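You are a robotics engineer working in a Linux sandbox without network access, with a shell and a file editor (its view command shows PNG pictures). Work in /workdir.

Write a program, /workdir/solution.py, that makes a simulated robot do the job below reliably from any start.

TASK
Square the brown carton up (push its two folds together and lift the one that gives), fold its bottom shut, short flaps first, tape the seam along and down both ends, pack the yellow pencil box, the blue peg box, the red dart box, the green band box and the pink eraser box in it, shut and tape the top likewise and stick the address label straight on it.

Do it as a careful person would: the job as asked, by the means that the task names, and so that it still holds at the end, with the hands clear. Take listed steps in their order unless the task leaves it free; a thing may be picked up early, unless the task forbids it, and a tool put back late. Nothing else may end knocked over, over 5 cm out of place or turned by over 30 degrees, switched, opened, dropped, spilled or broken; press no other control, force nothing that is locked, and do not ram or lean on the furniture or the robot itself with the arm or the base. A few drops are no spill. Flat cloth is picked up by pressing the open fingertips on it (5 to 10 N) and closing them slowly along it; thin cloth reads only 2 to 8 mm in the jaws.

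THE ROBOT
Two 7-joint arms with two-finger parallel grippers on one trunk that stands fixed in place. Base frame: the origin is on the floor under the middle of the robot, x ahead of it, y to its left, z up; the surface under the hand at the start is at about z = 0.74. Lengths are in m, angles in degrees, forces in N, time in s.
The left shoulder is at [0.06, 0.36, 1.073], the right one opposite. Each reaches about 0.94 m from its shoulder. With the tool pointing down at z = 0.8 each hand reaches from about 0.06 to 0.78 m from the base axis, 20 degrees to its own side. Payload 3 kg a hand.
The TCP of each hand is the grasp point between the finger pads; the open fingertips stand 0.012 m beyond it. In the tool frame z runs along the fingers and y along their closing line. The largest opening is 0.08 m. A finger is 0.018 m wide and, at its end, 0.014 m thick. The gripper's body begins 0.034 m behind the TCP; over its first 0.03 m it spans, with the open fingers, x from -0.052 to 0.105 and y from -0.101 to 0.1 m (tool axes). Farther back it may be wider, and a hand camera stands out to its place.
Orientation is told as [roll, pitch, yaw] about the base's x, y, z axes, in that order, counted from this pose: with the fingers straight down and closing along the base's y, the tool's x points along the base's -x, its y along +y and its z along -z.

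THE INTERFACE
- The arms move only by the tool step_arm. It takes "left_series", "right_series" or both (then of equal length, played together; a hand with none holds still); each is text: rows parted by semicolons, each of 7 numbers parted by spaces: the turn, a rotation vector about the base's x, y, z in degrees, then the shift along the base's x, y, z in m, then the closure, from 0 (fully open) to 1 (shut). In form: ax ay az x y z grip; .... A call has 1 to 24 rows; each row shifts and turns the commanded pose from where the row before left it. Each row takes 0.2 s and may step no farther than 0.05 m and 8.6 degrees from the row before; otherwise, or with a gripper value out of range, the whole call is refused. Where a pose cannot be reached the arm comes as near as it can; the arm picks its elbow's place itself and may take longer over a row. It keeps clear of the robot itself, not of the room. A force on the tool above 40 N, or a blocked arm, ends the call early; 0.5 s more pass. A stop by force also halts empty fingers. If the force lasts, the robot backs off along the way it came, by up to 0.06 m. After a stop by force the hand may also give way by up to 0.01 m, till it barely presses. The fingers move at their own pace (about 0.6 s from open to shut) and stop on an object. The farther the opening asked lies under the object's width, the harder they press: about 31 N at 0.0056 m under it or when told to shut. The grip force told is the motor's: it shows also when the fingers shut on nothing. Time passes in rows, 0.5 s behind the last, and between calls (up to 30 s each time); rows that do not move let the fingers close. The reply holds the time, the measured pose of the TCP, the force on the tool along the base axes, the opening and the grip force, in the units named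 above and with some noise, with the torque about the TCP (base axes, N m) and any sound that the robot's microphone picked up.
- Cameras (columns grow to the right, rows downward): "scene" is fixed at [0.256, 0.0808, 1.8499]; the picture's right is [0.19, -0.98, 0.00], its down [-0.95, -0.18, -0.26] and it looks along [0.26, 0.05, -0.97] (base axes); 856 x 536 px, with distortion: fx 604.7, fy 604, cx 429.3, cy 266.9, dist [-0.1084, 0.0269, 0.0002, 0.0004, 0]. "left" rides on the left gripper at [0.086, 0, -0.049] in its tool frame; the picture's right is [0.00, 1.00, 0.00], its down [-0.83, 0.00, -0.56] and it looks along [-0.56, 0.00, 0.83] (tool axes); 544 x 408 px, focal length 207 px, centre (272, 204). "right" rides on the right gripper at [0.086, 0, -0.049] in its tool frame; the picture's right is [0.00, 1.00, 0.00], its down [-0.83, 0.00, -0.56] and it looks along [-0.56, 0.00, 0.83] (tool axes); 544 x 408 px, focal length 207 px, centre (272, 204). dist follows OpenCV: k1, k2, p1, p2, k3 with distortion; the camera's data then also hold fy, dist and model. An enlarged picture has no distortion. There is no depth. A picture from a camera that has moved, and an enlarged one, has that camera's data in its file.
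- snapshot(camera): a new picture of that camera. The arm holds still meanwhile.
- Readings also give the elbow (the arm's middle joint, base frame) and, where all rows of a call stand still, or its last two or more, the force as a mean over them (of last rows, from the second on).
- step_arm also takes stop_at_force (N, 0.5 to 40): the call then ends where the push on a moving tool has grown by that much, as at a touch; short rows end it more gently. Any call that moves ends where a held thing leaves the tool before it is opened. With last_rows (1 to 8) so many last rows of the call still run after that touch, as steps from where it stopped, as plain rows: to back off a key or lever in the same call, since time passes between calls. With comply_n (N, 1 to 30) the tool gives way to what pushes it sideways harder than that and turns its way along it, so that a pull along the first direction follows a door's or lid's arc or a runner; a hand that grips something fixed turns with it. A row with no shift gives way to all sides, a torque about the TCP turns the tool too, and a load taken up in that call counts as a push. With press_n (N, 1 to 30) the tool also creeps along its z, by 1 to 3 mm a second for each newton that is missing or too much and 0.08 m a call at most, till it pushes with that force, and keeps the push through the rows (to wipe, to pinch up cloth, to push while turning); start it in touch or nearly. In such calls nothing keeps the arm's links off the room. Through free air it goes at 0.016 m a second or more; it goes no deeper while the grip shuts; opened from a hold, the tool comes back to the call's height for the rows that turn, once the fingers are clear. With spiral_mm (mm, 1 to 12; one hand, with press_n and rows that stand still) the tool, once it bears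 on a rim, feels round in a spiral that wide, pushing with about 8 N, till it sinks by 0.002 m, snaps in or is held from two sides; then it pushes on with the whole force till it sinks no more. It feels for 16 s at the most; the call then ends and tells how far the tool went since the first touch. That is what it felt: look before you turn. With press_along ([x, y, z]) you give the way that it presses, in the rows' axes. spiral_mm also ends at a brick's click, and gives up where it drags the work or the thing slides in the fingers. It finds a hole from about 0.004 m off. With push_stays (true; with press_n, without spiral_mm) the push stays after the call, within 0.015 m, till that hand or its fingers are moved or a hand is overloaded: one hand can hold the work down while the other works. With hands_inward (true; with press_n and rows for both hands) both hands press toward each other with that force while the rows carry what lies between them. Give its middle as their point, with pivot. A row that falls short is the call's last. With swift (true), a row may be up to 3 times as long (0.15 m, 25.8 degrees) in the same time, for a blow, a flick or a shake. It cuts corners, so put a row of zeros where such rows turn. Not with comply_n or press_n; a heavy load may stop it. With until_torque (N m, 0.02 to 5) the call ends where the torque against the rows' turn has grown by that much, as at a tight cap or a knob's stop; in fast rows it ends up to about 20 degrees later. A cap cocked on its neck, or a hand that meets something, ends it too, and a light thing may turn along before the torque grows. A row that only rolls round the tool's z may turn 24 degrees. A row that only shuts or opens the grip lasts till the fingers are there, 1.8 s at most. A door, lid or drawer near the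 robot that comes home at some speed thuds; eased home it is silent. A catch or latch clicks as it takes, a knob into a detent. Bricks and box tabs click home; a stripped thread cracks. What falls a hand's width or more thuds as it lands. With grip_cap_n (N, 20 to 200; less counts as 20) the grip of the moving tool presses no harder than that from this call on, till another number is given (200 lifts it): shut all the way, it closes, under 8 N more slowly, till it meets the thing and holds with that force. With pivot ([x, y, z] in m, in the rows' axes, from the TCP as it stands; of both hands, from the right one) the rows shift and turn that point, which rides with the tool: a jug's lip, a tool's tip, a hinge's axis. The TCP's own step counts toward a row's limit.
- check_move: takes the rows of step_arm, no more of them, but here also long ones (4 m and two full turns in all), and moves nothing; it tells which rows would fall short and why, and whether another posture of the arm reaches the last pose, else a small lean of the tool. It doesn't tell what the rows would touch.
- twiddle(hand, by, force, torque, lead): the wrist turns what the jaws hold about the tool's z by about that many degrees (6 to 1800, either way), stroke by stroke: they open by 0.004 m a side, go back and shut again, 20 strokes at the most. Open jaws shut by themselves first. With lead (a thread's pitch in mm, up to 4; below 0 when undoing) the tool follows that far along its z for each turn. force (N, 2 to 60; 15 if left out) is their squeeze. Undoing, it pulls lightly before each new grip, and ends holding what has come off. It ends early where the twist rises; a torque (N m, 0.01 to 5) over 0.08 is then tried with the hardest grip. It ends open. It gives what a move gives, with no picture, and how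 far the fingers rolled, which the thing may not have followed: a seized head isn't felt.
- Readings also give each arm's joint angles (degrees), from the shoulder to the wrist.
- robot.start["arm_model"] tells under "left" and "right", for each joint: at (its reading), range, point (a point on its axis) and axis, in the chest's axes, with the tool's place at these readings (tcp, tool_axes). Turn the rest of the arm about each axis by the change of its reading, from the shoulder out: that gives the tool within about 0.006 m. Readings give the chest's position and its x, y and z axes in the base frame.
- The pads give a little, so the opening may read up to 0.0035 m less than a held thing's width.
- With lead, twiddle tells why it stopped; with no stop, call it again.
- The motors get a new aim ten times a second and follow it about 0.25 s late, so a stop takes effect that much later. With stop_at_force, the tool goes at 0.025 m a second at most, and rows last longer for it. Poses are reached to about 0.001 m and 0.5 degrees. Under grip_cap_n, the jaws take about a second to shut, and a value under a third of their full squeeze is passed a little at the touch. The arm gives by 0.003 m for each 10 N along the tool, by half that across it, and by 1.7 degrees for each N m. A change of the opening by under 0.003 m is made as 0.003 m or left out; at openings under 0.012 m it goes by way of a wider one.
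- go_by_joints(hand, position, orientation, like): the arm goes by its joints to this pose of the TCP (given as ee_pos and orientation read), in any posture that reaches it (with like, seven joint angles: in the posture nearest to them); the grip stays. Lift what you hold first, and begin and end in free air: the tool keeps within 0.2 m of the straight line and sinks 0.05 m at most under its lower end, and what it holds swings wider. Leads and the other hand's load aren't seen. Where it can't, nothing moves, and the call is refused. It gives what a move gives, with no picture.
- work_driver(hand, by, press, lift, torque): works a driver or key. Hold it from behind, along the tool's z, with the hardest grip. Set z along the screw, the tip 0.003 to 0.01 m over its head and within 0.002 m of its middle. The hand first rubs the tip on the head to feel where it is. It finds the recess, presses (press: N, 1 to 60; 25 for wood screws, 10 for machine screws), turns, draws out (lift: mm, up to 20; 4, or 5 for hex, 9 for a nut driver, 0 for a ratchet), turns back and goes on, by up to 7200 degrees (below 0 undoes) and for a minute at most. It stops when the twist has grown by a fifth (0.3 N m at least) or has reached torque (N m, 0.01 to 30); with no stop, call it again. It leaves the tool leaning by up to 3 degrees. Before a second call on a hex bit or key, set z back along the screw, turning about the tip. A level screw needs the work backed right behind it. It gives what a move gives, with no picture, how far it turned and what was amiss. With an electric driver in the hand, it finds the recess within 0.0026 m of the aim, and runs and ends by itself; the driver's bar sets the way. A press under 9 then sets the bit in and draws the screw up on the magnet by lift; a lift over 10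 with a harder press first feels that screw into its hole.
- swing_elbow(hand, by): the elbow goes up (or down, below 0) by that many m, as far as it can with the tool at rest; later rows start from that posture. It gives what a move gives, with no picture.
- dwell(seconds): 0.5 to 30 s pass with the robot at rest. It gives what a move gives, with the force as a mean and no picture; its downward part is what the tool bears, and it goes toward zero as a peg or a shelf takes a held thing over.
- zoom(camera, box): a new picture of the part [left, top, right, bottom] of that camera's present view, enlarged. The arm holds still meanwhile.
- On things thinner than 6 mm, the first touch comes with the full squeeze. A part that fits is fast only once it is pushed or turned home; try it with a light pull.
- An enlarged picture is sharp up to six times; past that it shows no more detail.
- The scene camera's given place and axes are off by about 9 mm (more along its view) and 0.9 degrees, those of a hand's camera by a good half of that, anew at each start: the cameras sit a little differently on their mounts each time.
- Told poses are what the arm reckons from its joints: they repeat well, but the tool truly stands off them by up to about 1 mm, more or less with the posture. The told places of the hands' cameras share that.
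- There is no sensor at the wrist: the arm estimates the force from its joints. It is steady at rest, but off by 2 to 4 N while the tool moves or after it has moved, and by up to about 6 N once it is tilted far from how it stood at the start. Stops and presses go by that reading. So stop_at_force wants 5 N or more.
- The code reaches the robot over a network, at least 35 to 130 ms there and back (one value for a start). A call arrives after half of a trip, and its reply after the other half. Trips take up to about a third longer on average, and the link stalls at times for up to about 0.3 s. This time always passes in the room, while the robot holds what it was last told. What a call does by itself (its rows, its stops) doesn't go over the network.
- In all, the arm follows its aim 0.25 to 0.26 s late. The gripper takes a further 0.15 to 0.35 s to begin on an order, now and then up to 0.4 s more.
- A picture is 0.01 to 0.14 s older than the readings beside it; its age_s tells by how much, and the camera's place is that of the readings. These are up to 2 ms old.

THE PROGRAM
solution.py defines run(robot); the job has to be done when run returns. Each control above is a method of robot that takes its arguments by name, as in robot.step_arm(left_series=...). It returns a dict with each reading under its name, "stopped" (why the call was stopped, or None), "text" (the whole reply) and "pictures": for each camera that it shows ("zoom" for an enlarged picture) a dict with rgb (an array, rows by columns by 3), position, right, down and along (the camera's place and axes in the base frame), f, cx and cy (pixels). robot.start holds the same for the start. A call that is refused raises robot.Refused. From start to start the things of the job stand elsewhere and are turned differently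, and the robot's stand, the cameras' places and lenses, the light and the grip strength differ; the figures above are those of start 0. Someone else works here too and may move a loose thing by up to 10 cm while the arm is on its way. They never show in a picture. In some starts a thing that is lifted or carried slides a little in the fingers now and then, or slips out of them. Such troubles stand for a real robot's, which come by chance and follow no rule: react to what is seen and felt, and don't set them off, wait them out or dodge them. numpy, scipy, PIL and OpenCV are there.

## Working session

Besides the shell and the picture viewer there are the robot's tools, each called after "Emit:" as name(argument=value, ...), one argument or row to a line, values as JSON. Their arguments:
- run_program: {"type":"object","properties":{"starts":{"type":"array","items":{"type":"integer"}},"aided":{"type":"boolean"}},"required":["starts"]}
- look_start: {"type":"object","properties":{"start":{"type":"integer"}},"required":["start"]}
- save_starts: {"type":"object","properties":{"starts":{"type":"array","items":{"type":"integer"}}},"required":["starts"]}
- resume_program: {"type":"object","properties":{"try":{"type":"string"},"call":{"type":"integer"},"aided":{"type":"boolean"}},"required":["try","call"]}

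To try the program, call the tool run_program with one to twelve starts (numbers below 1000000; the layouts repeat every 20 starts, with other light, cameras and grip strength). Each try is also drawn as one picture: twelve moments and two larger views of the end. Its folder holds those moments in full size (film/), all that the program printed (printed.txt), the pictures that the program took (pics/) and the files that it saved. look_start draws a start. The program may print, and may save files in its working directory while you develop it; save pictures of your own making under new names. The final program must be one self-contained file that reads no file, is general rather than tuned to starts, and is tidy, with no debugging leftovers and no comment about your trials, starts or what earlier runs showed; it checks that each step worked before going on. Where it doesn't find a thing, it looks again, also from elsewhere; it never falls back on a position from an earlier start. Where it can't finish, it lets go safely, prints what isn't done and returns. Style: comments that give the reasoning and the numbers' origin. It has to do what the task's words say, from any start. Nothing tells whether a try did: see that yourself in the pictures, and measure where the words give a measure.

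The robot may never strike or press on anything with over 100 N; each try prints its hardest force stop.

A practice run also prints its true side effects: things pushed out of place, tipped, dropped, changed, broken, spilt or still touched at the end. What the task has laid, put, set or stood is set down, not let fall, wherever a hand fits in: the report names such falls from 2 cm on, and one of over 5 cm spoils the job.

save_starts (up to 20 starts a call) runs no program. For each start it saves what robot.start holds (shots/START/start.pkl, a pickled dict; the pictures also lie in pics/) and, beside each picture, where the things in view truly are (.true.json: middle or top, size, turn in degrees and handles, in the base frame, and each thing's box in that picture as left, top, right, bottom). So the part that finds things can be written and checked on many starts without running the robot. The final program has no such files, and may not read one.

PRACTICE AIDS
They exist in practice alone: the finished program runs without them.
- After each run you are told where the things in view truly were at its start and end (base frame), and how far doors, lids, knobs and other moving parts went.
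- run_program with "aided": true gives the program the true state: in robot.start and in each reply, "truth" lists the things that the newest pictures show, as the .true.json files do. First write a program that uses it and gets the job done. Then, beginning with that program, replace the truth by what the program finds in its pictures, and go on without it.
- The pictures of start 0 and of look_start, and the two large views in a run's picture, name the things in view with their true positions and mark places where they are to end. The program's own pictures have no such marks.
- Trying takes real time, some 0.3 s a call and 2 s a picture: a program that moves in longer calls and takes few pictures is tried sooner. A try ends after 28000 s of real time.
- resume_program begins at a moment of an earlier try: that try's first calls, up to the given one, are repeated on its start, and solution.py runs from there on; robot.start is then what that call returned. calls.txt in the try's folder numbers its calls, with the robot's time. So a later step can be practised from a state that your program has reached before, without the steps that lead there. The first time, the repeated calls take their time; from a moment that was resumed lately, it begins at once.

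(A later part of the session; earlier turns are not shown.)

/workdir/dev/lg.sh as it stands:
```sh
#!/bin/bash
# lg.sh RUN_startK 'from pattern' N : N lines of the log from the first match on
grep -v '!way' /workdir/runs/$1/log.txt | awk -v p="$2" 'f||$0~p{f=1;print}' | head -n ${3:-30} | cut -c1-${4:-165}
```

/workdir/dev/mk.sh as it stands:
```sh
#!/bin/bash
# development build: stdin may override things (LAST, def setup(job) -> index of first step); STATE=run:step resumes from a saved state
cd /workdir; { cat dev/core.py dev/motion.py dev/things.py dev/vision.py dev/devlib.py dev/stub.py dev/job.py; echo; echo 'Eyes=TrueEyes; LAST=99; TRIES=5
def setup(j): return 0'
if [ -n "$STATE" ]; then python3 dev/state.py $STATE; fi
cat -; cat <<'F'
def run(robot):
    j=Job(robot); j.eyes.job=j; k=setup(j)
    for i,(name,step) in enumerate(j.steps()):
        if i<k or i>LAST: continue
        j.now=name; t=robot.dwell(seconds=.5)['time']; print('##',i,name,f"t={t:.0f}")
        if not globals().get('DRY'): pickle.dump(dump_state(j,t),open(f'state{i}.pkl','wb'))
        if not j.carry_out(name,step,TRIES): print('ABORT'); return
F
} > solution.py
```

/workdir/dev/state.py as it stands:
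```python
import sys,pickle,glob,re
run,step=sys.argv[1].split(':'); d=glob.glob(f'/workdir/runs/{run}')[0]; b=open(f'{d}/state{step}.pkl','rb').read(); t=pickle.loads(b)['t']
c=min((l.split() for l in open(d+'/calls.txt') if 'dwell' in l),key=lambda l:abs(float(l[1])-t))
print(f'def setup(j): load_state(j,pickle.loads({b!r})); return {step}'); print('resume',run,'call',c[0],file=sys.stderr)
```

Emit:
resume_program(
  try="108_start120",
  call=346,
  aided=true,
)

```text
start 120: the program ran to its end; ended at 774 s after 104 calls; force stops 0; side effects: none; picture: runs/110_start120/film.png
truly, at the start (base frame, m): yellow pencil box middle [0.42, 0.548, 0.754], turned 28.0 degrees; brown carton inside top [0.459, 0.199, 0.813], turned -113.0 degrees; blue peg box middle [0.457, 0.472, 0.76], turned 28.0 degrees; red dart box middle [0.5, 0.398, 0.755], turned 28.0 degrees; green band box middle [0.532, 0.569, 0.761], turned 28.0 degrees; pink eraser box middle [0.58, 0.481, 0.757], turned 28.0 degrees; address label middle [0.494, -0.353, 0.815], turned -66.0 degrees; brown carton back top flap middle [0.517, 0.023, 0.751], turned to 0.0 degrees (shut 90.0, open 0.0); brown carton back wall middle [0.442, 0.055, 0.751], turned to 178.0 degrees (shut 90.0, open 0.0); brown carton back bottom flap middle [0.367, 0.086, 0.751], turned to 0.0 degrees (shut 90.0, open 0.0); red tape gun middle [0.492, -0.157, 0.769], turned -6.0 degrees; brown carton front top flap middle [0.571, 0.152, 0.742], turned to 0.0 degrees (shut 90.0, open 0.0); brown carton left top flap middle [0.579, 0.182, 0.748], turned to 0.0 degrees (shut 90.0, open 0.0); brown carton left wall middle [0.507, 0.212, 0.748], turned to 2.0 degrees (shut 90.0, open 0.0); brown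 carton front bottom flap middle [0.421, 0.215, 0.742], turned to 0.0 degrees (shut 90.0, open 0.0); brown carton left bottom flap middle [0.436, 0.242, 0.748], turned to 0.0 degrees (shut 90.0, open 0.0)
truly, at the end (base frame, m): brown carton middle [0.476, 0.119, 0.787], turned -2.0 degrees; yellow pencil box middle [0.519, 0.046, 0.757], turned -92.0 degrees; brown carton inside top [0.474, 0.047, 0.748], turned -2.0 degrees; blue peg box middle [0.471, 0.048, 0.759], turned -92.0 degrees; red dart box middle [0.426, 0.05, 0.758], turned -92.0 degrees; green band box middle [0.52, 0.046, 0.784], turned -92.0 degrees; pink eraser box middle [0.429, 0.049, 0.782], turned -92.0 degrees; address label middle [0.494, -0.353, 0.815], turned -66.0 degrees; red tape gun middle [0.492, -0.157, 0.769], turned -7.0 degrees; brown carton right top flap middle [0.54, 0.044, 0.829], turned to 89.7 degrees (shut 90.0, open 0.0); brown carton back wall middle [0.472, -0.025, 0.787], turned to 90.3 degrees (shut 90.0, open 0.0); brown carton front top flap middle [0.475, 0.083, 0.833], turned to 89.9 degrees (shut 90.0, open 0.0); brown carton right wall middle [0.576, 0.043, 0.787], turned to 89.7 degrees (shut 90.0, open 0.0); brown carton back top flap middle [0.473, 0.011, 0.833], turned to 89.8 degrees (shut 90.0, open 0.0); label feeder middle [0.518, -0.342, 0.777], turned -66.0 degrees; brown carton back bottom flap middle [0.473, 0.011, 0.742], turned to 90.0 degrees (shut 90.0, open 0.0)
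truly, parts that move: brown carton back top flap turns from 90 (shut) to 0 (open) degrees: 0 at the start, -0.1 to 90 on the way, 89.8 at the end; brown carton back wall turns from 90 (shut) to 0 (open) degrees: 178 at the start, 45 to 178 on the way, 90.3 at the end; brown carton back bottom flap turns from 90 (shut) to 0 (open) degrees: 0 at the start, -1.5 to 90.2 on the way, 90 at the end; brown carton front top flap turns from 90 (shut) to 0 (open) degrees: 0 at the start, 0 to 89.9 on the way, 89.9 at the end; brown carton left top flap turns from 90 (shut) to 0 (open) degrees: 0 at the start, 0 to 108.5 on the way, 89.7 at the end; brown carton left wall turns from 90 (shut) to 0 (open) degrees: 2 at the start, 2 to 135 on the way, 89.7 at the end; brown carton front bottom flap turns from 90 (shut) to 0 (open) degrees: 0 at the start, -1.5 to 90.2 on the way, 90 at the end; brown carton left bottom flap turns from 90 (shut) to 0 (open) degrees: 0 at the start, 0 to 108.6 on the way, 89.7 at the end
Could not tape the top: the tape gun has slipped out of the fingers
```

```bash
cd /workdir; dev/mk.sh </dev/null; cp dev/job.py dev/job_c14.py
```

```text
(no output)
```

Emit:
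run_program(
  starts=[128,129,130,131,132,133,134,135],
  aided=true,
)

```text
start 128: the program ran to its end; ended at 880 s after 472 calls; force stops 0; side effects: none; picture: runs/111_start128/film.png
truly, at the start (base frame, m): brown carton middle [0.478, 0.02, 0.742], turned -90.0 degrees; yellow pencil box middle [0.41, 0.441, 0.754], turned 4.0 degrees; brown carton inside top [0.438, 0.02, 0.813], turned -90.0 degrees; blue peg box middle [0.413, 0.356, 0.76], turned 4.0 degrees; red dart box middle [0.422, 0.272, 0.755], turned 4.0 degrees; green band box middle [0.521, 0.415, 0.761], turned 4.0 degrees; pink eraser box middle [0.528, 0.315, 0.757], turned 4.0 degrees; address label middle [0.522, -0.485, 0.815], turned -90.0 degrees; grey stock tray middle [0.463, 0.36, 0.746], turned 4.0 degrees; brown carton back top flap middle [0.559, -0.12, 0.751], turned to 0.0 degrees (shut 90.0, open 0.0); brown carton back wall middle [0.478, -0.12, 0.751], turned to 178.0 degrees (shut 90.0, open 0.0); brown carton right top flap middle [0.555, -0.15, 0.744], turned to -0.0 degrees (shut 90.0, open 0.0); brown carton right wall middle [0.478, -0.15, 0.744], turned to 2.0 degrees (shut 90.0, open 0.0); brown carton back bottom flap middle [0.397, -0.12, 0.751], turned to 0.0 degrees (shut 90.0, open 0.0); brown carton right bottom flap middle [0.401, -0.15, 0.744], turned to -0.0 degrees (shut 90.0, open 0.0); brown carton front top flap middle [0.559, 0.02, 0.742], turned to 0.0 degrees (shut 90.0, open 0.0)
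truly, at the end (base frame, m): brown carton middle [0.479, 0.119, 0.787], turned -4.0 degrees; yellow pencil box middle [0.519, 0.043, 0.757], turned -94.0 degrees; brown carton inside top [0.475, 0.047, 0.748], turned -4.0 degrees; blue peg box middle [0.471, 0.045, 0.76], turned -94.0 degrees; red dart box middle [0.424, 0.048, 0.758], turned -94.0 degrees; green band box middle [0.517, 0.042, 0.784], turned -94.0 degrees; pink eraser box middle [0.429, 0.048, 0.782], turned -94.0 degrees; address label middle [0.476, 0.023, 0.835], turned -94.0 degrees; label feeder middle [0.548, -0.485, 0.777], turned -90.0 degrees; grey stock tray middle [0.463, 0.36, 0.746], turned 4.0 degrees; brown carton front top flap middle [0.477, 0.083, 0.833], turned to 90.0 degrees (shut 90.0, open 0.0); red tape gun middle [0.508, -0.294, 0.769], turned 0.0 degrees; brown carton left top flap middle [0.409, 0.051, 0.829], turned to 89.7 degrees (shut 90.0, open 0.0); brown carton right top flap middle [0.541, 0.043, 0.829], turned to 89.7 degrees (shut 90.0, open 0.0); brown carton back top flap middle [0.473, 0.011, 0.833], turned to 90.0 degrees (shut 90.0, open 0.0); brown carton left wall middle [0.373, 0.053, 0.787], turned to 89.6 degrees (shut 90.0, open 0.0)
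truly, parts that move: brown carton back top flap turns from 90 (shut) to 0 (open) degrees: 0 at the start, -0.1 to 90.1 on the way, 90 at the end; brown carton back wall turns from 90 (shut) to 0 (open) degrees: 178 at the start, 45 to 178 on the way, 90.4 at the end; brown carton right top flap turns from 90 (shut) to 0 (open) degrees: -0 at the start, -0 to 107.6 on the way, 89.7 at the end; brown carton right wall turns from 90 (shut) to 0 (open) degrees: 2 at the start, 2 to 135 on the way, 89.6 at the end; brown carton back bottom flap turns from 90 (shut) to 0 (open) degrees: 0 at the start, -0.7 to 90.2 on the way, 90 at the end; brown carton right bottom flap turns from 90 (shut) to 0 (open) degrees: -0 at the start, -0 to 107.2 on the way, 89.7 at the end; brown carton front top flap turns from 90 (shut) to 0 (open) degrees: 0 at the start, -0.3 to 90.1 on the way, 90 at the end; brown carton front bottom flap turns from 90 (shut) to 0 (open) degrees: 0 at the start, -1.2 to 90.3 on the way, 90 at the end
Could not pack the yellow pencil box: the left arm finds no clear way to [0.51 0.05 0.96]

start 129: the program ran to its end; ended at 860 s after 467 calls; force stops 0; side effects: none; picture: runs/111_start129/film.png
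truly, at the start (base frame, m): brown carton middle [0.457, 0.045, 0.742], turned -64.0 degrees; yellow pencil box middle [0.563, 0.292, 0.754], turned -157.0 degrees; brown carton inside top [0.421, 0.028, 0.813], turned -64.0 degrees; blue peg box middle [0.532, 0.371, 0.76], turned -157.0 degrees; red dart box middle [0.496, 0.448, 0.755], turned -157.0 degrees; green band box middle [0.449, 0.281, 0.761], turned -157.0 degrees; pink eraser box middle [0.41, 0.373, 0.757], turned -157.0 degrees; address label middle [0.535, -0.513, 0.815], turned -82.0 degrees; brown carton back top flap middle [0.59, -0.046, 0.751], turned to 0.0 degrees (shut 90.0, open 0.0); carton leaflet middle [0.817, 0.05, 0.873], turned -96.0 degrees; grey stock tray middle [0.486, 0.352, 0.746], turned -157.0 degrees; brown carton back wall middle [0.517, -0.081, 0.751], turned to 178.0 degrees (shut 90.0, open 0.0); brown carton front top flap middle [0.53, 0.08, 0.742], turned to 0.0 degrees (shut 90.0, open 0.0); brown carton left top flap middle [0.513, 0.106, 0.748], turned to 0.0 degrees (shut 90.0, open 0.0); brown carton back bottom flap middle [0.444, -0.116, 0.751], turned to 0.0 degrees (shut 90.0, open 0.0); brown carton left wall middle [0.444, 0.072, 0.748], turned to 2.0 degrees (shut 90.0, open 0.0)
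truly, at the end (base frame, m): brown carton middle [0.485, 0.123, 0.787], turned -2.0 degrees; yellow pencil box middle [0.527, 0.05, 0.757], turned 87.0 degrees; brown carton inside top [0.482, 0.051, 0.748], turned -2.0 degrees; blue peg box middle [0.478, 0.052, 0.759], turned 87.0 degrees; red dart box middle [0.432, 0.053, 0.758], turned 88.0 degrees; green band box middle [0.525, 0.049, 0.784], turned 87.0 degrees; pink eraser box middle [0.433, 0.054, 0.782], turned 88.0 degrees; address label middle [0.486, 0.024, 0.835], turned -92.0 degrees; red tape gun middle [0.483, -0.315, 0.769], turned -9.0 degrees; label feeder middle [0.561, -0.509, 0.777], turned -82.0 degrees; grey stock tray middle [0.486, 0.352, 0.746], turned -157.0 degrees; brown carton front top flap middle [0.483, 0.087, 0.833], turned to 89.9 degrees (shut 90.0, open 0.0); brown carton left top flap middle [0.416, 0.054, 0.829], turned to 89.7 degrees (shut 90.0, open 0.0); brown carton right top flap middle [0.548, 0.049, 0.829], turned to 89.7 degrees (shut 90.0, open 0.0); brown carton back top flap middle [0.481, 0.015, 0.833], turned to 89.9 degrees (shut 90.0, open 0.0); brown carton left wall middle [0.38, 0.055, 0.787], turned to 89.7 degrees (shut 90.0, open 0.0)
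truly, parts that move: brown carton back top flap turns from 90 (shut) to 0 (open) degrees: 0 at the start, -0.4 to 90.1 on the way, 89.9 at the end; brown carton back wall turns from 90 (shut) to 0 (open) degrees: 178 at the start, 45 to 178 on the way, 90.3 at the end; brown carton front top flap turns from 90 (shut) to 0 (open) degrees: 0 at the start, 0 to 90 on the way, 89.9 at the end; brown carton left top flap turns from 90 (shut) to 0 (open) degrees: 0 at the start, 0 to 108.5 on the way, 89.7 at the end; brown carton back bottom flap turns from 90 (shut) to 0 (open) degrees: 0 at the start, -0.9 to 90.1 on the way, 90 at the end; brown carton left wall turns from 90 (shut) to 0 (open) degrees: 2 at the start, 2 to 135 on the way, 89.7 at the end; brown carton front bottom flap turns from 90 (shut) to 0 (open) degrees: 0 at the start, -1.3 to 90.1 on the way, 90 at the end; brown carton left bottom flap turns from 90 (shut) to 0 (open) degrees: 0 at the start, 0 to 108 on the way, 89.7 at the end

start 130: the program ran to its end; ended at 834 s after 457 calls; force stops 0; side effects: kit label is still touched; picture: runs/111_start130/film.png
truly, at the start (base frame, m): brown carton middle [0.442, 0.122, 0.742], turned -98.0 degrees; yellow pencil box middle [0.606, 0.3, 0.754], turned 178.0 degrees; brown carton inside top [0.403, 0.128, 0.813], turned -98.0 degrees; blue peg box middle [0.612, 0.385, 0.76], turned 178.0 degrees; red dart box middle [0.612, 0.47, 0.755], turned 178.0 degrees; green band box middle [0.498, 0.34, 0.761], turned 178.0 degrees; pink eraser box middle [0.502, 0.439, 0.757], turned 178.0 degrees; address label middle [0.403, -0.458, 0.815], turned -105.0 degrees; carton leaflet middle [0.728, -0.013, 0.873],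 turned -88.0 degrees; brown carton back top flap middle [0.502, -0.028, 0.751], turned to 0.0 degrees (shut 90.0, open 0.0); grey stock tray middle [0.562, 0.387, 0.746], turned 178.0 degrees; brown carton right top flap middle [0.494, -0.057, 0.744], turned to -0.0 degrees (shut 90.0, open 0.0); brown carton front top flap middle [0.523, 0.11, 0.742], turned to 0.0 degrees (shut 90.0, open 0.0); brown carton left top flap middle [0.523, 0.141, 0.748], turned to 0.0 degrees (shut 90.0, open 0.0); brown carton back wall middle [0.422, -0.016, 0.751], turned to 178.0 degrees (shut 90.0, open 0.0); brown carton right wall middle [0.418, -0.046, 0.744], turned to 2.0 degrees (shut 90.0, open 0.0)
truly, at the end (base frame, m): brown carton middle [0.437, 0.122, 0.787], turned -1.0 degrees; yellow pencil box middle [0.481, 0.05, 0.757], turned 89.0 degrees; brown carton inside top [0.436, 0.05, 0.748], turned -1.0 degrees; blue peg box middle [0.433, 0.05, 0.759], turned 89.0 degrees; red dart box middle [0.388, 0.052, 0.758], turned 89.0 degrees; green band box middle [0.48, 0.048, 0.784], turned 89.0 degrees; pink eraser box middle [0.389, 0.051, 0.782], turned 88.0 degrees; address label middle [0.475, -0.433, 1.029], turned -26.0 degrees; label feeder middle [0.428, -0.465, 0.777], turned -105.0 degrees; brown carton front top flap middle [0.436, 0.086, 0.833], turned to 90.2 degrees (shut 90.0, open 0.0); red tape gun middle [0.439, -0.259, 0.769], turned 7.0 degrees; grey stock tray middle [0.562, 0.387, 0.746], turned 178.0 degrees; brown carton right top flap middle [0.502, 0.049, 0.829], turned to 89.9 degrees (shut 90.0, open 0.0); brown carton left top flap middle [0.37, 0.052, 0.829], turned to 89.9 degrees (shut 90.0, open 0.0); brown carton back top flap middle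 [0.435, 0.014, 0.833], turned to 90.0 degrees (shut 90.0, open 0.0); brown carton right wall middle [0.538, 0.048, 0.787], turned to 89.7 degrees (shut 90.0, open 0.0)
truly, parts that move: brown carton back top flap turns from 90 (shut) to 0 (open) degrees: 0 at the start, -0.9 to 90.2 on the way, 90 at the end; brown carton right top flap turns from 90 (shut) to 0 (open) degrees: -0 at the start, -0 to 109.4 on the way, 89.9 at the end; brown carton front top flap turns from 90 (shut) to 0 (open) degrees: 0 at the start, 0 to 90.2 on the way, 90.2 at the end; brown carton left top flap turns from 90 (shut) to 0 (open) degrees: 0 at the start, 0 to 108.2 on the way, 89.9 at the end; brown carton back wall turns from 90 (shut) to 0 (open) degrees: 178 at the start, 45 to 178 on the way, 90.3 at the end; brown carton right wall turns from 90 (shut) to 0 (open) degrees: 2 at the start, 2 to 135 on the way, 89.7 at the end; brown carton right bottom flap turns from 90 (shut) to 0 (open) degrees: -0 at the start, -0 to 108.1 on the way, 89.7 at the end; brown carton back bottom flap turns from 90 (shut) to 0 (open) degrees: 0 at the start, -1.4 to 90.1 on the way, 90 at the end
Could not stick the label on: the right arm finds no clear way to [0.42 0.02 0.97]
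Could not stick the label on: the right arm finds no clear way to [0.43 0.02 0.97]
Could not stick the label on: the right arm finds no clear way to [0.43 0.02 0.97]
Could not stick the label on: the right arm finds no clear way to [0.43 0.02 0.97]
Could not stick the label on: the right arm finds no clear way to [0.43 0.02 0.97]
ABORT

start 131: the program ran to its end; ended at 945 s after 523 calls; force stops 0; side effects: none; picture: runs/111_start131/film.png
truly, at the start (base frame, m): yellow pencil box middle [0.645, 0.355, 0.754], turned -102.0 degrees; brown carton inside top [0.415, 0.039, 0.813], turned -50.0 degrees; blue peg box middle [0.562, 0.376, 0.76], turned -102.0 degrees; red dart box middle [0.479, 0.391, 0.755], turned -102.0 degrees; green band box middle [0.588, 0.256, 0.761], turned -102.0 degrees; pink eraser box middle [0.49, 0.277, 0.757], turned -102.0 degrees; address label middle [0.484, -0.485, 0.815], turned -77.0 degrees; brown carton back wall middle [0.536, -0.042, 0.751], turned to 178.0 degrees (shut 90.0, open 0.0); brown carton back bottom flap middle [0.474, -0.094, 0.751], turned to 0.0 degrees (shut 90.0, open 0.0); brown carton back top flap middle [0.598, 0.011, 0.751], turned to 0.0 degrees (shut 90.0, open 0.0); grey stock tray middle [0.552, 0.327, 0.746], turned -102.0 degrees; brown carton front bottom flap middle [0.384, 0.012, 0.742], turned to 0.0 degrees (shut 90.0, open 0.0); brown carton left wall middle [0.426, 0.088, 0.748], turned to 2.0 degrees (shut 90.0, open 0.0); brown carton left bottom flap middle [0.367, 0.037, 0.748], turned to 0.0 degrees (shut 90.0, open 0.0); brown carton front top flap middle [0.507, 0.118, 0.742], turned to 0.0 degrees (shut 90.0, open 0.0); red tape gun middle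 [0.493, -0.31, 0.769], turned -1.0 degrees
truly, at the end (base frame, m): brown carton middle [0.49, 0.122, 0.787], turned -1.0 degrees; yellow pencil box middle [0.533, 0.052, 0.757], turned -91.0 degrees; brown carton inside top [0.489, 0.05, 0.748], turned -1.0 degrees; blue peg box middle [0.485, 0.051, 0.76], turned -91.0 degrees; red dart box middle [0.437, 0.052, 0.758], turned -92.0 degrees; green band box middle [0.531, 0.048, 0.784], turned -91.0 degrees; pink eraser box middle [0.439, 0.051, 0.782], turned -91.0 degrees; address label middle [0.492, 0.025, 0.836], turned -91.0 degrees; label feeder middle [0.509, -0.479, 0.777], turned -77.0 degrees; brown carton front top flap middle [0.489, 0.086, 0.833], turned to 90.1 degrees (shut 90.0, open 0.0); red tape gun middle [0.495, -0.29, 0.769], turned 0.0 degrees; grey stock tray middle [0.552, 0.327, 0.746], turned -102.0 degrees; brown carton left top flap middle [0.423, 0.051, 0.829], turned to 89.8 degrees (shut 90.0, open 0.0); brown carton right top flap middle [0.555, 0.048, 0.829], turned to 89.8 degrees (shut 90.0, open 0.0); brown carton back top flap middle [0.489, 0.014, 0.833], turned to 90.0 degrees (shut 90.0, open 0.0); brown carton left wall middle [0.387, 0.052, 0.787], turned to 89.6 degrees (shut 90.0, open 0.0)
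truly, parts that move: brown carton back wall turns from 90 (shut) to 0 (open) degrees: 178 at the start, 45 to 178 on the way, 90.4 at the end; brown carton back bottom flap turns from 90 (shut) to 0 (open) degrees: 0 at the start, -1.5 to 90 on the way, 90 at the end; brown carton back top flap turns from 90 (shut) to 0 (open) degrees: 0 at the start, -0.1 to 90.2 on the way, 90 at the end; brown carton front bottom flap turns from 90 (shut) to 0 (open) degrees: 0 at the start, -1.3 to 90 on the way, 90 at the end; brown carton left wall turns from 90 (shut) to 0 (open) degrees: 2 at the start, 2 to 135 on the way, 89.6 at the end; brown carton left bottom flap turns from 90 (shut) to 0 (open) degrees: 0 at the start, 0 to 107.7 on the way, 89.7 at the end; brown carton front top flap turns from 90 (shut) to 0 (open) degrees: 0 at the start, -0.2 to 90.2 on the way, 90.1 at the end; brown carton left top flap turns from 90 (shut) to 0 (open) degrees: 0 at the start, 0 to 108.4 on the way, 89.8 at the end

start 132: the program ran to its end; ended at 915 s after 507 calls; force stops 0; side effects: none; picture: runs/111_start132/film.png
truly, at the start (base frame, m): brown carton middle [0.521, 0.04, 0.742], turned -64.0 degrees; yellow pencil box middle [0.53, 0.258, 0.754], turned 135.0 degrees; brown carton inside top [0.485, 0.022, 0.813], turned -64.0 degrees; blue peg box middle [0.592, 0.316, 0.76], turned 135.0 degrees; red dart box middle [0.65, 0.379, 0.755], turned 135.0 degrees; green band box middle [0.477, 0.359, 0.761], turned 135.0 degrees; pink eraser box middle [0.547, 0.43, 0.757], turned 135.0 degrees; address label middle [0.492, -0.468, 0.815], turned -101.0 degrees; brown carton back bottom flap middle [0.51, -0.122, 0.751], turned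 to 0.0 degrees (shut 90.0, open 0.0); grey stock tray middle [0.556, 0.351, 0.746], turned 135.0 degrees; brown carton back wall middle [0.582, -0.086, 0.751], turned to 178.0 degrees (shut 90.0, open 0.0); brown carton back top flap middle [0.655, -0.05, 0.751], turned to 0.0 degrees (shut 90.0, open 0.0); brown carton front bottom flap middle [0.448, 0.004, 0.742], turned to 0.0 degrees (shut 90.0, open 0.0); red tape gun middle [0.504, -0.308, 0.769], turned -5.0 degrees; brown carton left bottom flap middle [0.438, 0.033, 0.748], turned to 0.0 degrees (shut 90.0, open 0.0); brown carton left wall middle [0.507, 0.067, 0.748], turned to 2.0 degrees (shut 90.0, open 0.0)
truly, at the end (base frame, m): brown carton middle [0.514, 0.121, 0.787], turned -4.0 degrees; yellow pencil box middle [0.554, 0.047, 0.757], turned 86.0 degrees; brown carton inside top [0.509, 0.049, 0.748], turned -4.0 degrees; blue peg box middle [0.506, 0.05, 0.759], turned 86.0 degrees; red dart box middle [0.461, 0.053, 0.758], turned 86.0 degrees; green band box middle [0.552, 0.046, 0.784], turned 86.0 degrees; pink eraser box middle [0.464, 0.053, 0.782], turned 86.0 degrees; address label middle [0.511, 0.027, 0.836], turned -93.0 degrees; label feeder middle [0.518, -0.473, 0.777], turned -101.0 degrees; brown carton front top flap middle [0.512, 0.085, 0.833], turned to 90.0 degrees (shut 90.0, open 0.0); red tape gun middle [0.514, -0.278, 0.769], turned -6.0 degrees; grey stock tray middle [0.556, 0.351, 0.746], turned 135.0 degrees; brown carton left top flap middle [0.444, 0.054, 0.829], turned to 89.7 degrees (shut 90.0, open 0.0); brown carton right top flap middle [0.576, 0.045, 0.829], turned to 89.7 degrees (shut 90.0, open 0.0); brown carton left wall middle [0.408, 0.056,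 0.787], turned to 89.7 degrees (shut 90.0, open 0.0); brown carton back top flap middle [0.507, 0.013, 0.833], turned to 90.0 degrees (shut 90.0, open 0.0)
truly, parts that move: brown carton back bottom flap turns from 90 (shut) to 0 (open) degrees: 0 at the start, -1 to 90.1 on the way, 90 at the end; brown carton back wall turns from 90 (shut) to 0 (open) degrees: 178 at the start, 45 to 178 on the way, 90.3 at the end; brown carton back top flap turns from 90 (shut) to 0 (open) degrees: 0 at the start, -0.5 to 90.1 on the way, 90 at the end; brown carton front bottom flap turns from 90 (shut) to 0 (open) degrees: 0 at the start, -1.2 to 90.1 on the way, 90 at the end; brown carton left bottom flap turns from 90 (shut) to 0 (open) degrees: 0 at the start, 0 to 108.3 on the way, 89.7 at the end; brown carton left wall turns from 90 (shut) to 0 (open) degrees: 2 at the start, 2 to 135 on the way, 89.7 at the end; brown carton left top flap turns from 90 (shut) to 0 (open) degrees: 0 at the start, 0 to 108.9 on the way, 89.7 at the end; brown carton front top flap turns from 90 (shut) to 0 (open) degrees: 0 at the start, 0 to 90.1 on the way, 90 at the end
Could not pack the blue peg box: the blue peg box has slipped out of the fingers

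start 133: the program ran to its end; ended at 840 s after 472 calls; force stops 0; side effects: none; picture: runs/111_start133/film.png
truly, at the start (base frame, m): brown carton middle [0.528, 0.043, 0.742], turned -107.0 degrees; yellow pencil box middle [0.638, 0.316, 0.754], turned -155.0 degrees; brown carton inside top [0.49, 0.055, 0.813], turned -107.0 degrees; blue peg box middle [0.605, 0.394, 0.76], turned -155.0 degrees; red dart box middle [0.565, 0.469, 0.755], turned -155.0 degrees; green band box middle [0.525, 0.301, 0.761], turned -155.0 degrees; pink eraser box middle [0.482, 0.391, 0.757], turned -155.0 degrees; address label middle [0.537, -0.5, 0.815], turned -92.0 degrees; grey stock tray middle [0.559, 0.372, 0.746], turned -155.0 degrees; brown carton back wall middle [0.488, -0.091, 0.751], turned to 178.0 degrees (shut 90.0, open 0.0); brown carton back bottom flap middle [0.41, -0.067, 0.751], turned to 0.0 degrees (shut 90.0, open 0.0); brown carton back top flap middle [0.566, -0.114, 0.751], turned to 0.0 degrees (shut 90.0, open 0.0); brown carton left wall middle [0.537, 0.072, 0.748], turned to 2.0 degrees (shut 90.0, open 0.0); brown carton front bottom flap middle [0.45, 0.067, 0.742], turned to 0.0 degrees (shut 90.0, open 0.0); brown carton left bottom flap middle [0.463, 0.094, 0.748], turned to 0.0 degrees (shut 90.0, open 0.0); brown carton front top flap middle [0.606, 0.02, 0.742], turned to 0.0 degrees (shut 90.0, open 0.0)
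truly, at the end (base frame, m): brown carton middle [0.509, 0.122, 0.787], turned -3.0 degrees; yellow pencil box middle [0.55, 0.047, 0.757], turned 87.0 degrees; brown carton inside top [0.505, 0.05, 0.748], turned -3.0 degrees; blue peg box middle [0.502, 0.05, 0.76], turned 87.0 degrees; red dart box middle [0.457, 0.052, 0.758], turned 87.0 degrees; green band box middle [0.556, 0.046, 0.784], turned 87.0 degrees; pink eraser box middle [0.457, 0.051, 0.782], turned 86.0 degrees; address label middle [0.508, 0.026, 0.836], turned -92.0 degrees; label feeder middle [0.563, -0.501, 0.777], turned -92.0 degrees; brown carton front top flap middle [0.507, 0.086, 0.833], turned to 89.9 degrees (shut 90.0, open 0.0); grey stock tray middle [0.559, 0.372, 0.746], turned -155.0 degrees; red tape gun middle [0.571, -0.296, 0.769], turned -9.0 degrees; brown carton left top flap middle [0.439, 0.054, 0.829], turned to 89.7 degrees (shut 90.0, open 0.0); brown carton right top flap middle [0.572, 0.046, 0.829], turned to 89.7 degrees (shut 90.0, open 0.0); brown carton back top flap middle [0.504, 0.014, 0.833], turned to 89.9 degrees (shut 90.0, open 0.0); brown carton left wall middle [0.404, 0.055, 0.787], turned to 89.7 degrees (shut 90.0, open 0.0)
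truly, parts that move: brown carton back wall turns from 90 (shut) to 0 (open) degrees: 178 at the start, 45 to 178 on the way, 90.3 at the end; brown carton back bottom flap turns from 90 (shut) to 0 (open) degrees: 0 at the start, -1.5 to 90.2 on the way, 90 at the end; brown carton back top flap turns from 90 (shut) to 0 (open) degrees: 0 at the start, -0.1 to 90.1 on the way, 89.9 at the end; brown carton left wall turns from 90 (shut) to 0 (open) degrees: 2 at the start, 2 to 135 on the way, 89.7 at the end; brown carton front bottom flap turns from 90 (shut) to 0 (open) degrees: 0 at the start, -1.5 to 90.2 on the way, 90 at the end; brown carton left bottom flap turns from 90 (shut) to 0 (open) degrees: 0 at the start, 0 to 108.8 on the way, 89.7 at the end; brown carton front top flap turns from 90 (shut) to 0 (open) degrees: 0 at the start, 0 to 90 on the way, 89.9 at the end; brown carton left top flap turns from 90 (shut) to 0 (open) degrees: 0 at the start, 0 to 108.2 on the way, 89.7 at the end

start 134: the program ran to its end; ended at 963 s after 523 calls; force stops 0; side effects: none; picture: runs/111_start134/film.png
truly, at the start (base frame, m): brown carton middle [0.559, 0.035, 0.742], turned -107.0 degrees; yellow pencil box middle [0.45, 0.35, 0.754], turned 51.0 degrees; brown carton inside top [0.521, 0.047, 0.813], turned -107.0 degrees; blue peg box middle [0.515, 0.295, 0.76], turned 51.0 degrees; red dart box middle [0.583, 0.244, 0.755], turned 51.0 degrees; green band box middle [0.545, 0.414, 0.761], turned 51.0 degrees; pink eraser box middle [0.624, 0.351, 0.757], turned 51.0 degrees; address label middle [0.528, -0.517, 0.815], turned -97.0 degrees; grey stock tray middle [0.546, 0.334, 0.746], turned 51.0 degrees;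 brown carton back wall middle [0.517, -0.099, 0.751], turned to 178.0 degrees (shut 90.0, open 0.0); brown carton back bottom flap middle [0.439, -0.074, 0.751], turned to 0.0 degrees (shut 90.0, open 0.0); brown carton back top flap middle [0.595, -0.123, 0.751], turned to 0.0 degrees (shut 90.0, open 0.0); red tape gun middle [0.555, -0.32, 0.769], turned 8.0 degrees; brown carton front bottom flap middle [0.481, 0.059, 0.742], turned to 0.0 degrees (shut 90.0, open 0.0); brown carton front top flap middle [0.636, 0.011, 0.742], turned to 0.0 degrees (shut 90.0, open 0.0); brown carton left wall middle [0.568, 0.064, 0.748], turned to 2.0 degrees (shut 90.0, open 0.0)
truly, at the end (base frame, m): brown carton middle [0.529, 0.123, 0.787], turned -4.0 degrees; yellow pencil box middle [0.569, 0.049, 0.757], turned 86.0 degrees; brown carton inside top [0.524, 0.052, 0.748], turned -4.0 degrees; blue peg box middle [0.52, 0.054, 0.76], turned 87.0 degrees; red dart box middle [0.474, 0.057, 0.758], turned 86.0 degrees; green band box middle [0.565, 0.051, 0.784], turned 87.0 degrees; pink eraser box middle [0.475, 0.057, 0.782], turned 85.0 degrees; address label middle [0.528, 0.03, 0.835], turned -94.0 degrees; label feeder middle [0.554, -0.52, 0.777], turned -97.0 degrees; brown carton front top flap middle [0.527, 0.088, 0.833], turned to 90.1 degrees (shut 90.0, open 0.0); grey stock tray middle [0.546, 0.334, 0.746], turned 52.0 degrees; red tape gun middle [0.558, -0.32, 0.769], turned 8.0 degrees; brown carton left top flap middle [0.458, 0.056, 0.829], turned to 89.7 degrees (shut 90.0, open 0.0); brown carton left wall middle [0.423, 0.058, 0.787], turned to 89.7 degrees (shut 90.0, open 0.0); brown carton right top flap middle [0.59, 0.047, 0.829], turned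 to 89.7 degrees (shut 90.0, open 0.0); brown carton back top flap middle [0.522, 0.015, 0.833], turned to 90.0 degrees (shut 90.0, open 0.0)
truly, parts that move: brown carton back wall turns from 90 (shut) to 0 (open) degrees: 178 at the start, 45 to 178 on the way, 90.3 at the end; brown carton back bottom flap turns from 90 (shut) to 0 (open) degrees: 0 at the start, -0.1 to 90.1 on the way, 90 at the end; brown carton back top flap turns from 90 (shut) to 0 (open) degrees: 0 at the start, -1.1 to 90.2 on the way, 90 at the end; brown carton front bottom flap turns from 90 (shut) to 0 (open) degrees: 0 at the start, -1.2 to 90.1 on the way, 90 at the end; brown carton front top flap turns from 90 (shut) to 0 (open) degrees: 0 at the start, 0 to 90.2 on the way, 90.1 at the end; brown carton left wall turns from 90 (shut) to 0 (open) degrees: 2 at the start, 2 to 135 on the way, 89.7 at the end; brown carton left bottom flap turns from 90 (shut) to 0 (open) degrees: 0 at the start, 0 to 109.2 on the way, 89.7 at the end; brown carton right wall turns from 90 (shut) to 0 (open) degrees: 2 at the start, 2 to 135 on the way, 89.7 at the end
Could not tape the bottom: the tape gun has slipped out of the fingers

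start 135: the program ran to its end; ended at 828 s after 450 calls; force stops 0; side effects: none; picture: runs/111_start135/film.png
truly, at the start (base frame, m): brown carton middle [0.46, 0.11, 0.742], turned -77.0 degrees; yellow pencil box middle [0.495, 0.463, 0.754], turned 25.0 degrees; brown carton inside top [0.422, 0.101, 0.813], turned -77.0 degrees; blue peg box middle [0.528, 0.385, 0.76], turned 25.0 degrees; red dart box middle [0.567, 0.309, 0.755], turned 25.0 degrees; green band box middle [0.609, 0.477, 0.761], turned 25.0 degrees; pink eraser box middle [0.651, 0.386, 0.757], turned 25.0 degrees; address label middle [0.496, -0.434, 0.815], turned -89.0 degrees; brown carton back top flap middle [0.571, -0.008, 0.751], turned to 0.0 degrees (shut 90.0, open 0.0); carton leaflet middle [0.874, 0.053, 0.873], turned -89.0 degrees; brown carton right top flap middle [0.574, -0.039, 0.744], turned to -0.0 degrees (shut 90.0, open 0.0); brown carton back wall middle [0.492, -0.027, 0.751], turned to 178.0 degrees (shut 90.0, open 0.0); brown carton right wall middle [0.499, -0.056, 0.744], turned to 2.0 degrees (shut 90.0, open 0.0); brown carton front top flap middle [0.539, 0.128, 0.742], turned to 0.0 degrees (shut 90.0, open 0.0); brown carton left top flap middle [0.529, 0.156, 0.748], turned to 0.0 degrees (shut 90.0, open 0.0); grey stock tray middle [0.574, 0.406, 0.746], turned 25.0 degrees
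truly, at the end (base frame, m): brown carton middle [0.477, 0.121, 0.787], turned -2.0 degrees; yellow pencil box middle [0.519, 0.049, 0.757], turned -92.0 degrees; brown carton inside top [0.474, 0.05, 0.748], turned -2.0 degrees; blue peg box middle [0.471, 0.049, 0.759], turned -93.0 degrees; red dart box middle [0.424, 0.052, 0.758], turned -91.0 degrees; green band box middle [0.517, 0.047, 0.784], turned -93.0 degrees; pink eraser box middle [0.425, 0.051, 0.782], turned -91.0 degrees; address label middle [0.479, 0.025, 0.835], turned -91.0 degrees; label feeder middle [0.522, -0.433, 0.777], turned -89.0 degrees; brown carton front top flap middle [0.476, 0.086, 0.833], turned to 90.0 degrees (shut 90.0, open 0.0); brown carton left top flap middle [0.409, 0.052, 0.829], turned to 89.7 degrees (shut 90.0, open 0.0); grey stock tray middle [0.574, 0.406, 0.746], turned 25.0 degrees; red tape gun middle [0.517, -0.242, 0.769], turned -3.0 degrees; brown carton right top flap middle [0.541, 0.047, 0.829], turned to 89.7 degrees (shut 90.0, open 0.0); brown carton back top flap middle [0.474, 0.013, 0.833], turned to 89.9 degrees (shut 90.0, open 0.0); brown carton left wall middle [0.373, 0.054, 0.787], turned to 89.5 degrees (shut 90.0, open 0.0)
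truly, parts that move: brown carton back top flap turns from 90 (shut) to 0 (open) degrees: 0 at the start, 0 to 90.1 on the way, 89.9 at the end; brown carton right top flap turns from 90 (shut) to 0 (open) degrees: -0 at the start, -0 to 108.4 on the way, 89.7 at the end; brown carton back wall turns from 90 (shut) to 0 (open) degrees: 178 at the start, 45 to 178 on the way, 90.5 at the end; brown carton right wall turns from 90 (shut) to 0 (open) degrees: 2 at the start, 2 to 135 on the way, 89.5 at the end; brown carton front top flap turns from 90 (shut) to 0 (open) degrees: 0 at the start, -0.4 to 90.1 on the way, 90 at the end; brown carton left top flap turns from 90 (shut) to 0 (open) degrees: 0 at the start, 0 to 108.5 on the way, 89.7 at the end; brown carton back bottom flap turns from 90 (shut) to 0 (open) degrees: 0 at the start, -1.3 to 90.1 on the way, 90 at the end; brown carton right bottom flap turns from 90 (shut) to 0 (open) degrees: -0 at the start, -0 to 107.4 on the way, 89.7 at the end
```

```bash
cd /workdir; dev/lg.sh 111_start130 '## 14' 12 200; echo ....; dev/lg.sh 111_start128 '## 7' 30 200 | grep -v '^    \(blue\|red\|green\|pink\)' | head -12; grep -h '^   [0-9][0-9] [0-9][0-9]$' runs/1*/log.txt | sort | uniq -c
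```

```text
## 14 stick the label on t=735
    label66 (0.403,-0.458,0.815) -15 err (-0.1,0.1,0.0) 0.0
   52 35
[label] |R (352,-452,831) e(-1.5,0.2,7.4) F(-4.6,1.6,27.1) w8.6
  !refused it found no way there; nothing moved [ 33. -50. -53. 152. 110. -21. -95.] [ -73.   31.  113.  143.  -96.   15. -162.]
Could not stick the label on: the right arm finds no clear way to [0.42 0.02 0.97]
[] |L (450,320,1080) e(0.1,-0.2,0.0) F(0.0,0.3,-0.4) w0.0 |R (421,-578,1056) e(0.6,0.6,-0.3) F(1.6,-0.2,-1.8) w0.4
   q (6,-28,-0,146,-0,62,33) (33,-50,-53,152,110,-21,-95)
    {} [[0.437, 0.122, 0.787], -1.0, 90]
  !audit right lim/wall/free/own/other (-0.65,33.51,1.16,3.05,11.67) (0.397,-0.577,1.175) (42,-64,-45,138,123,-46,-107)
   standing (0.439,0.053) d(1,-1) yaw -1.4 skew 0.0 (90,90,90,90) q0.63 err (2.9,2.5) -0.3 -0.0 
  !plan right label (-1.35,19.35,1.96,1.18,-1.35) (1.0,0.6,0.5,0.9,0.1) (5,9,43,156,8,-33,115) -> (7,15,42,155,12,-37,110)
....
## 7 pack the yellow pencil box t=420
    yellow30 (0.408,0.441,0.753) 4 err (-1.5,0.4,-1.0) 0.3
  !plan left reach_box (0.30,0.53,2.52,0.36,6.00) (1.0,0.9,0.3,0.3,0.3) (-85,-47,99,163,104,31,-49) -> (-59,-51,62,168,65,39,-25)
   24.0 0.0 (0.30,0.16,-0.94) 0.076
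    yellow32 (0.410,0.442,0.753) -175 err (0.1,1.5,-1.0) 1.0
[yellow pencil box] |L (411,442,767) e(0.5,0.0,-0.7) F(-1.9,0.8,-1.4) w46.3
Could not pack the yellow pencil box: the left arm finds no clear way to [0.51 0.05 0.96]
[] |L (410,443,968) e(0.2,0.4,0.1) F(-3.0,0.4,-3.1) w46.3 |R (450,-420,1080) e(0.0,0.2,0.2) F(0.4,0.3,-1.7) w56.0
   q (-1,-8,-4,142,162,-28,-142) (-6,-28,-3,145,-1,62,19)
    {} [[0.474, 0.121, 0.787], -3.0, 90]
  !audit left lim/wall/free/own/other (-0.75,0.49,3.04,3.67,11.41) (0.401,0.438,1.096) (1,-18,-6,132,167,-48,-150)
[laid] |L (411,442,768) e(0.5,-0.7,0.2) F(-2.8,-1.2,-0.5) w46.1
     20    40 15
      1    52 35
```

```bash
cd /workdir; grep -h -B1 '^.label. ' runs/111*/log.txt runs/099_start110/log.txt runs/08[0-9]_start10/log.txt runs/077_start10/log.txt 2>/dev/null | grep -v '^--' | paste - - | cut -c1-150; grep -h -A3 '## 14' runs/099_start110/log.txt | cut -c1-150; cat dev/fake.py | cut -c1-220; cat dev/dryall.sh
```

```text
  !way right (-13,4,-16,158,118,42,-57) (-6,5,-22,158,118,43,-57)	[label] |R (467,-488,827) e(-3.1,-0.5,3.3) F(-4.5,1.2,8.9) w5.8
  !way right (-60,10,24,151,99,41,-53) (-54,10,18,151,100,42,-53)	[label] |R (481,-522,826) e(-3.2,0.4,3.0) F(-9.2,2.7,10.8) w6.7
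  !way right (46,-62,-101,155,139,-17,-109) (45,-64,-99,157,132,-18,-101)	[label] |R (352,-452,831) e(-1.5,0.2,7.4) F(-4.6,1.6,27.1) w8.6
   40 15	[label] |R (430,-499,828) e(-3.1,-0.3,4.1) F(-7.6,1.7,12.4) w5.3
  !way right (10,-1,-34,165,138,38,-65) (-1,-1,-23,165,138,39,-64)	[label] |R (437,-462,827) e(-3.1,0.5,3.2) F(-7.8,2.0,11.6) w6.0
   40 15	[label] |R (482,-501,827) e(-3.0,0.1,3.6) F(-6.1,0.8,5.7) w6.0
   40 15	[label] |R (473,-514,827) e(-3.2,-0.1,3.7) F(-7.5,2.2,11.8) w5.7
  !way right (65,-38,-99,157,139,13,-101) (65,-34,-98,158,134,16,-93)	[label] |R (441,-438,826) e(-3.1,-0.0,2.4) F(-9.2,-1.0,11.6) w6.8
  !way right (46,-64,-100,155,136,-19,-107) (45,-66,-99,156,130,-20,-100)	[label] |R (351,-453,827) e(-1.6,0.2,3.7) F(-3.4,-1.1,12.4) w12.1
## 14 stick the label on t=908
    label82 (0.402,-0.458,0.815) -14 err (-0.8,-0.4,0.0) 0.9
   52 35
  !way right (46,-64,-100,155,136,-19,-107) (45,-66,-99,156,130,-20,-100)
"""kinematic stand-in for the robot: dry runs of motion code"""
import numpy as np,re
def make(ns,ql,qr,gl=1,gr=1):
    Arm,Rotation,DOWN=ns['Arm'],ns['Rotation'],ns['DOWN']
    class Fake:
        class Refused(Exception): pass
        def __init__(s):
            s.a={h:Arm(h,np.array([0,0,1.073])) for h in('left','right')}; s.q={'left':np.array(ql,float),'right':np.array(qr,float)}; s.g={'left':gl,'right':gr}; s.start={}; s.w={'left':0,'right':0}; s.t=0; s.calls=0
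            s.cmd={h:s.fk(h) for h in s.a}
        def fk(s,h): o,a=s.a[h].links(s.q[h]); return o[6],a[6]
        def rep(s):
            s.calls+=1; r={'chest position':[0,0,1.073],'text':'','stopped':None,'time':s.t}
            for h in s.a:
                p,R=s.fk(h); r[h+'_ee_pos']=p; r[h+'_orientation']=Rotation.from_matrix(R@DOWN).as_euler('xyz',degrees=True); r[h+'_joint angles']=s.q[h]; r[h+'_ft_force']=[0,0,0]; r[h+'_moment']=[0,0,0]; r[h+'_width']=m
            return r
        def dwell(s,seconds): s.t+=seconds; return s.rep()
        def go_by_joints(s,hand,position,orientation,like): s.t+=1+np.abs(s.q[hand]-like).max()/60; s.q[hand]=np.array(like); s.cmd[hand]=s.fk(hand); return s.rep()
        def step_arm(s,**k):
            for h in s.a:
                if h+'_series' in k:
                    P=[s.cmd[h]]; rows=k[h+'_series'].split(';')
                    for row in rows:
                        v=np.array(row.split(),float); assert np.linalg.norm(v[:3])<=8.6 and np.linalg.norm(v[3:6])<=.05 and 0<=v[6]<=1,row
                        P.append((P[-1][0]+v[3:6],Rotation.from_rotvec(v[:3],degrees=True).as_matrix()@P[-1][1])); s.g[h]=v[6]
                    s.q[h]=s.a[h].follow(s.q[h],P)[-1]; s.cmd[h]=P[-1]
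            s.t+=.5+.2*len(rows); return s.rep()
    return Fake()
cd /workdir; (python3 dev/dryjob.py 0 1 2 3 4 5 6 7 8 9 > /tmp/a.txt 2>&1 & python3 dev/dryjob.py 10 11 12 13 14 15 16 17 18 19 > /tmp/b.txt 2>&1; wait); cat /tmp/a.txt /tmp/b.txt | awk '/^##/{s=$2} /LAYOUT/{printf "%s:%s/%s ",$2,$4,$6} /ABORT|Error/{print "\n"s": "$0} /!plan.*\(.*-[0-9]\.[0-9][0-9][,)].*->/{print "\n"s": "substr($0,1,110)} /!audit/&&s!=12{print "\n"s": "substr($0,1,120)}' | cut -c1-250 | grep . | head -20
```

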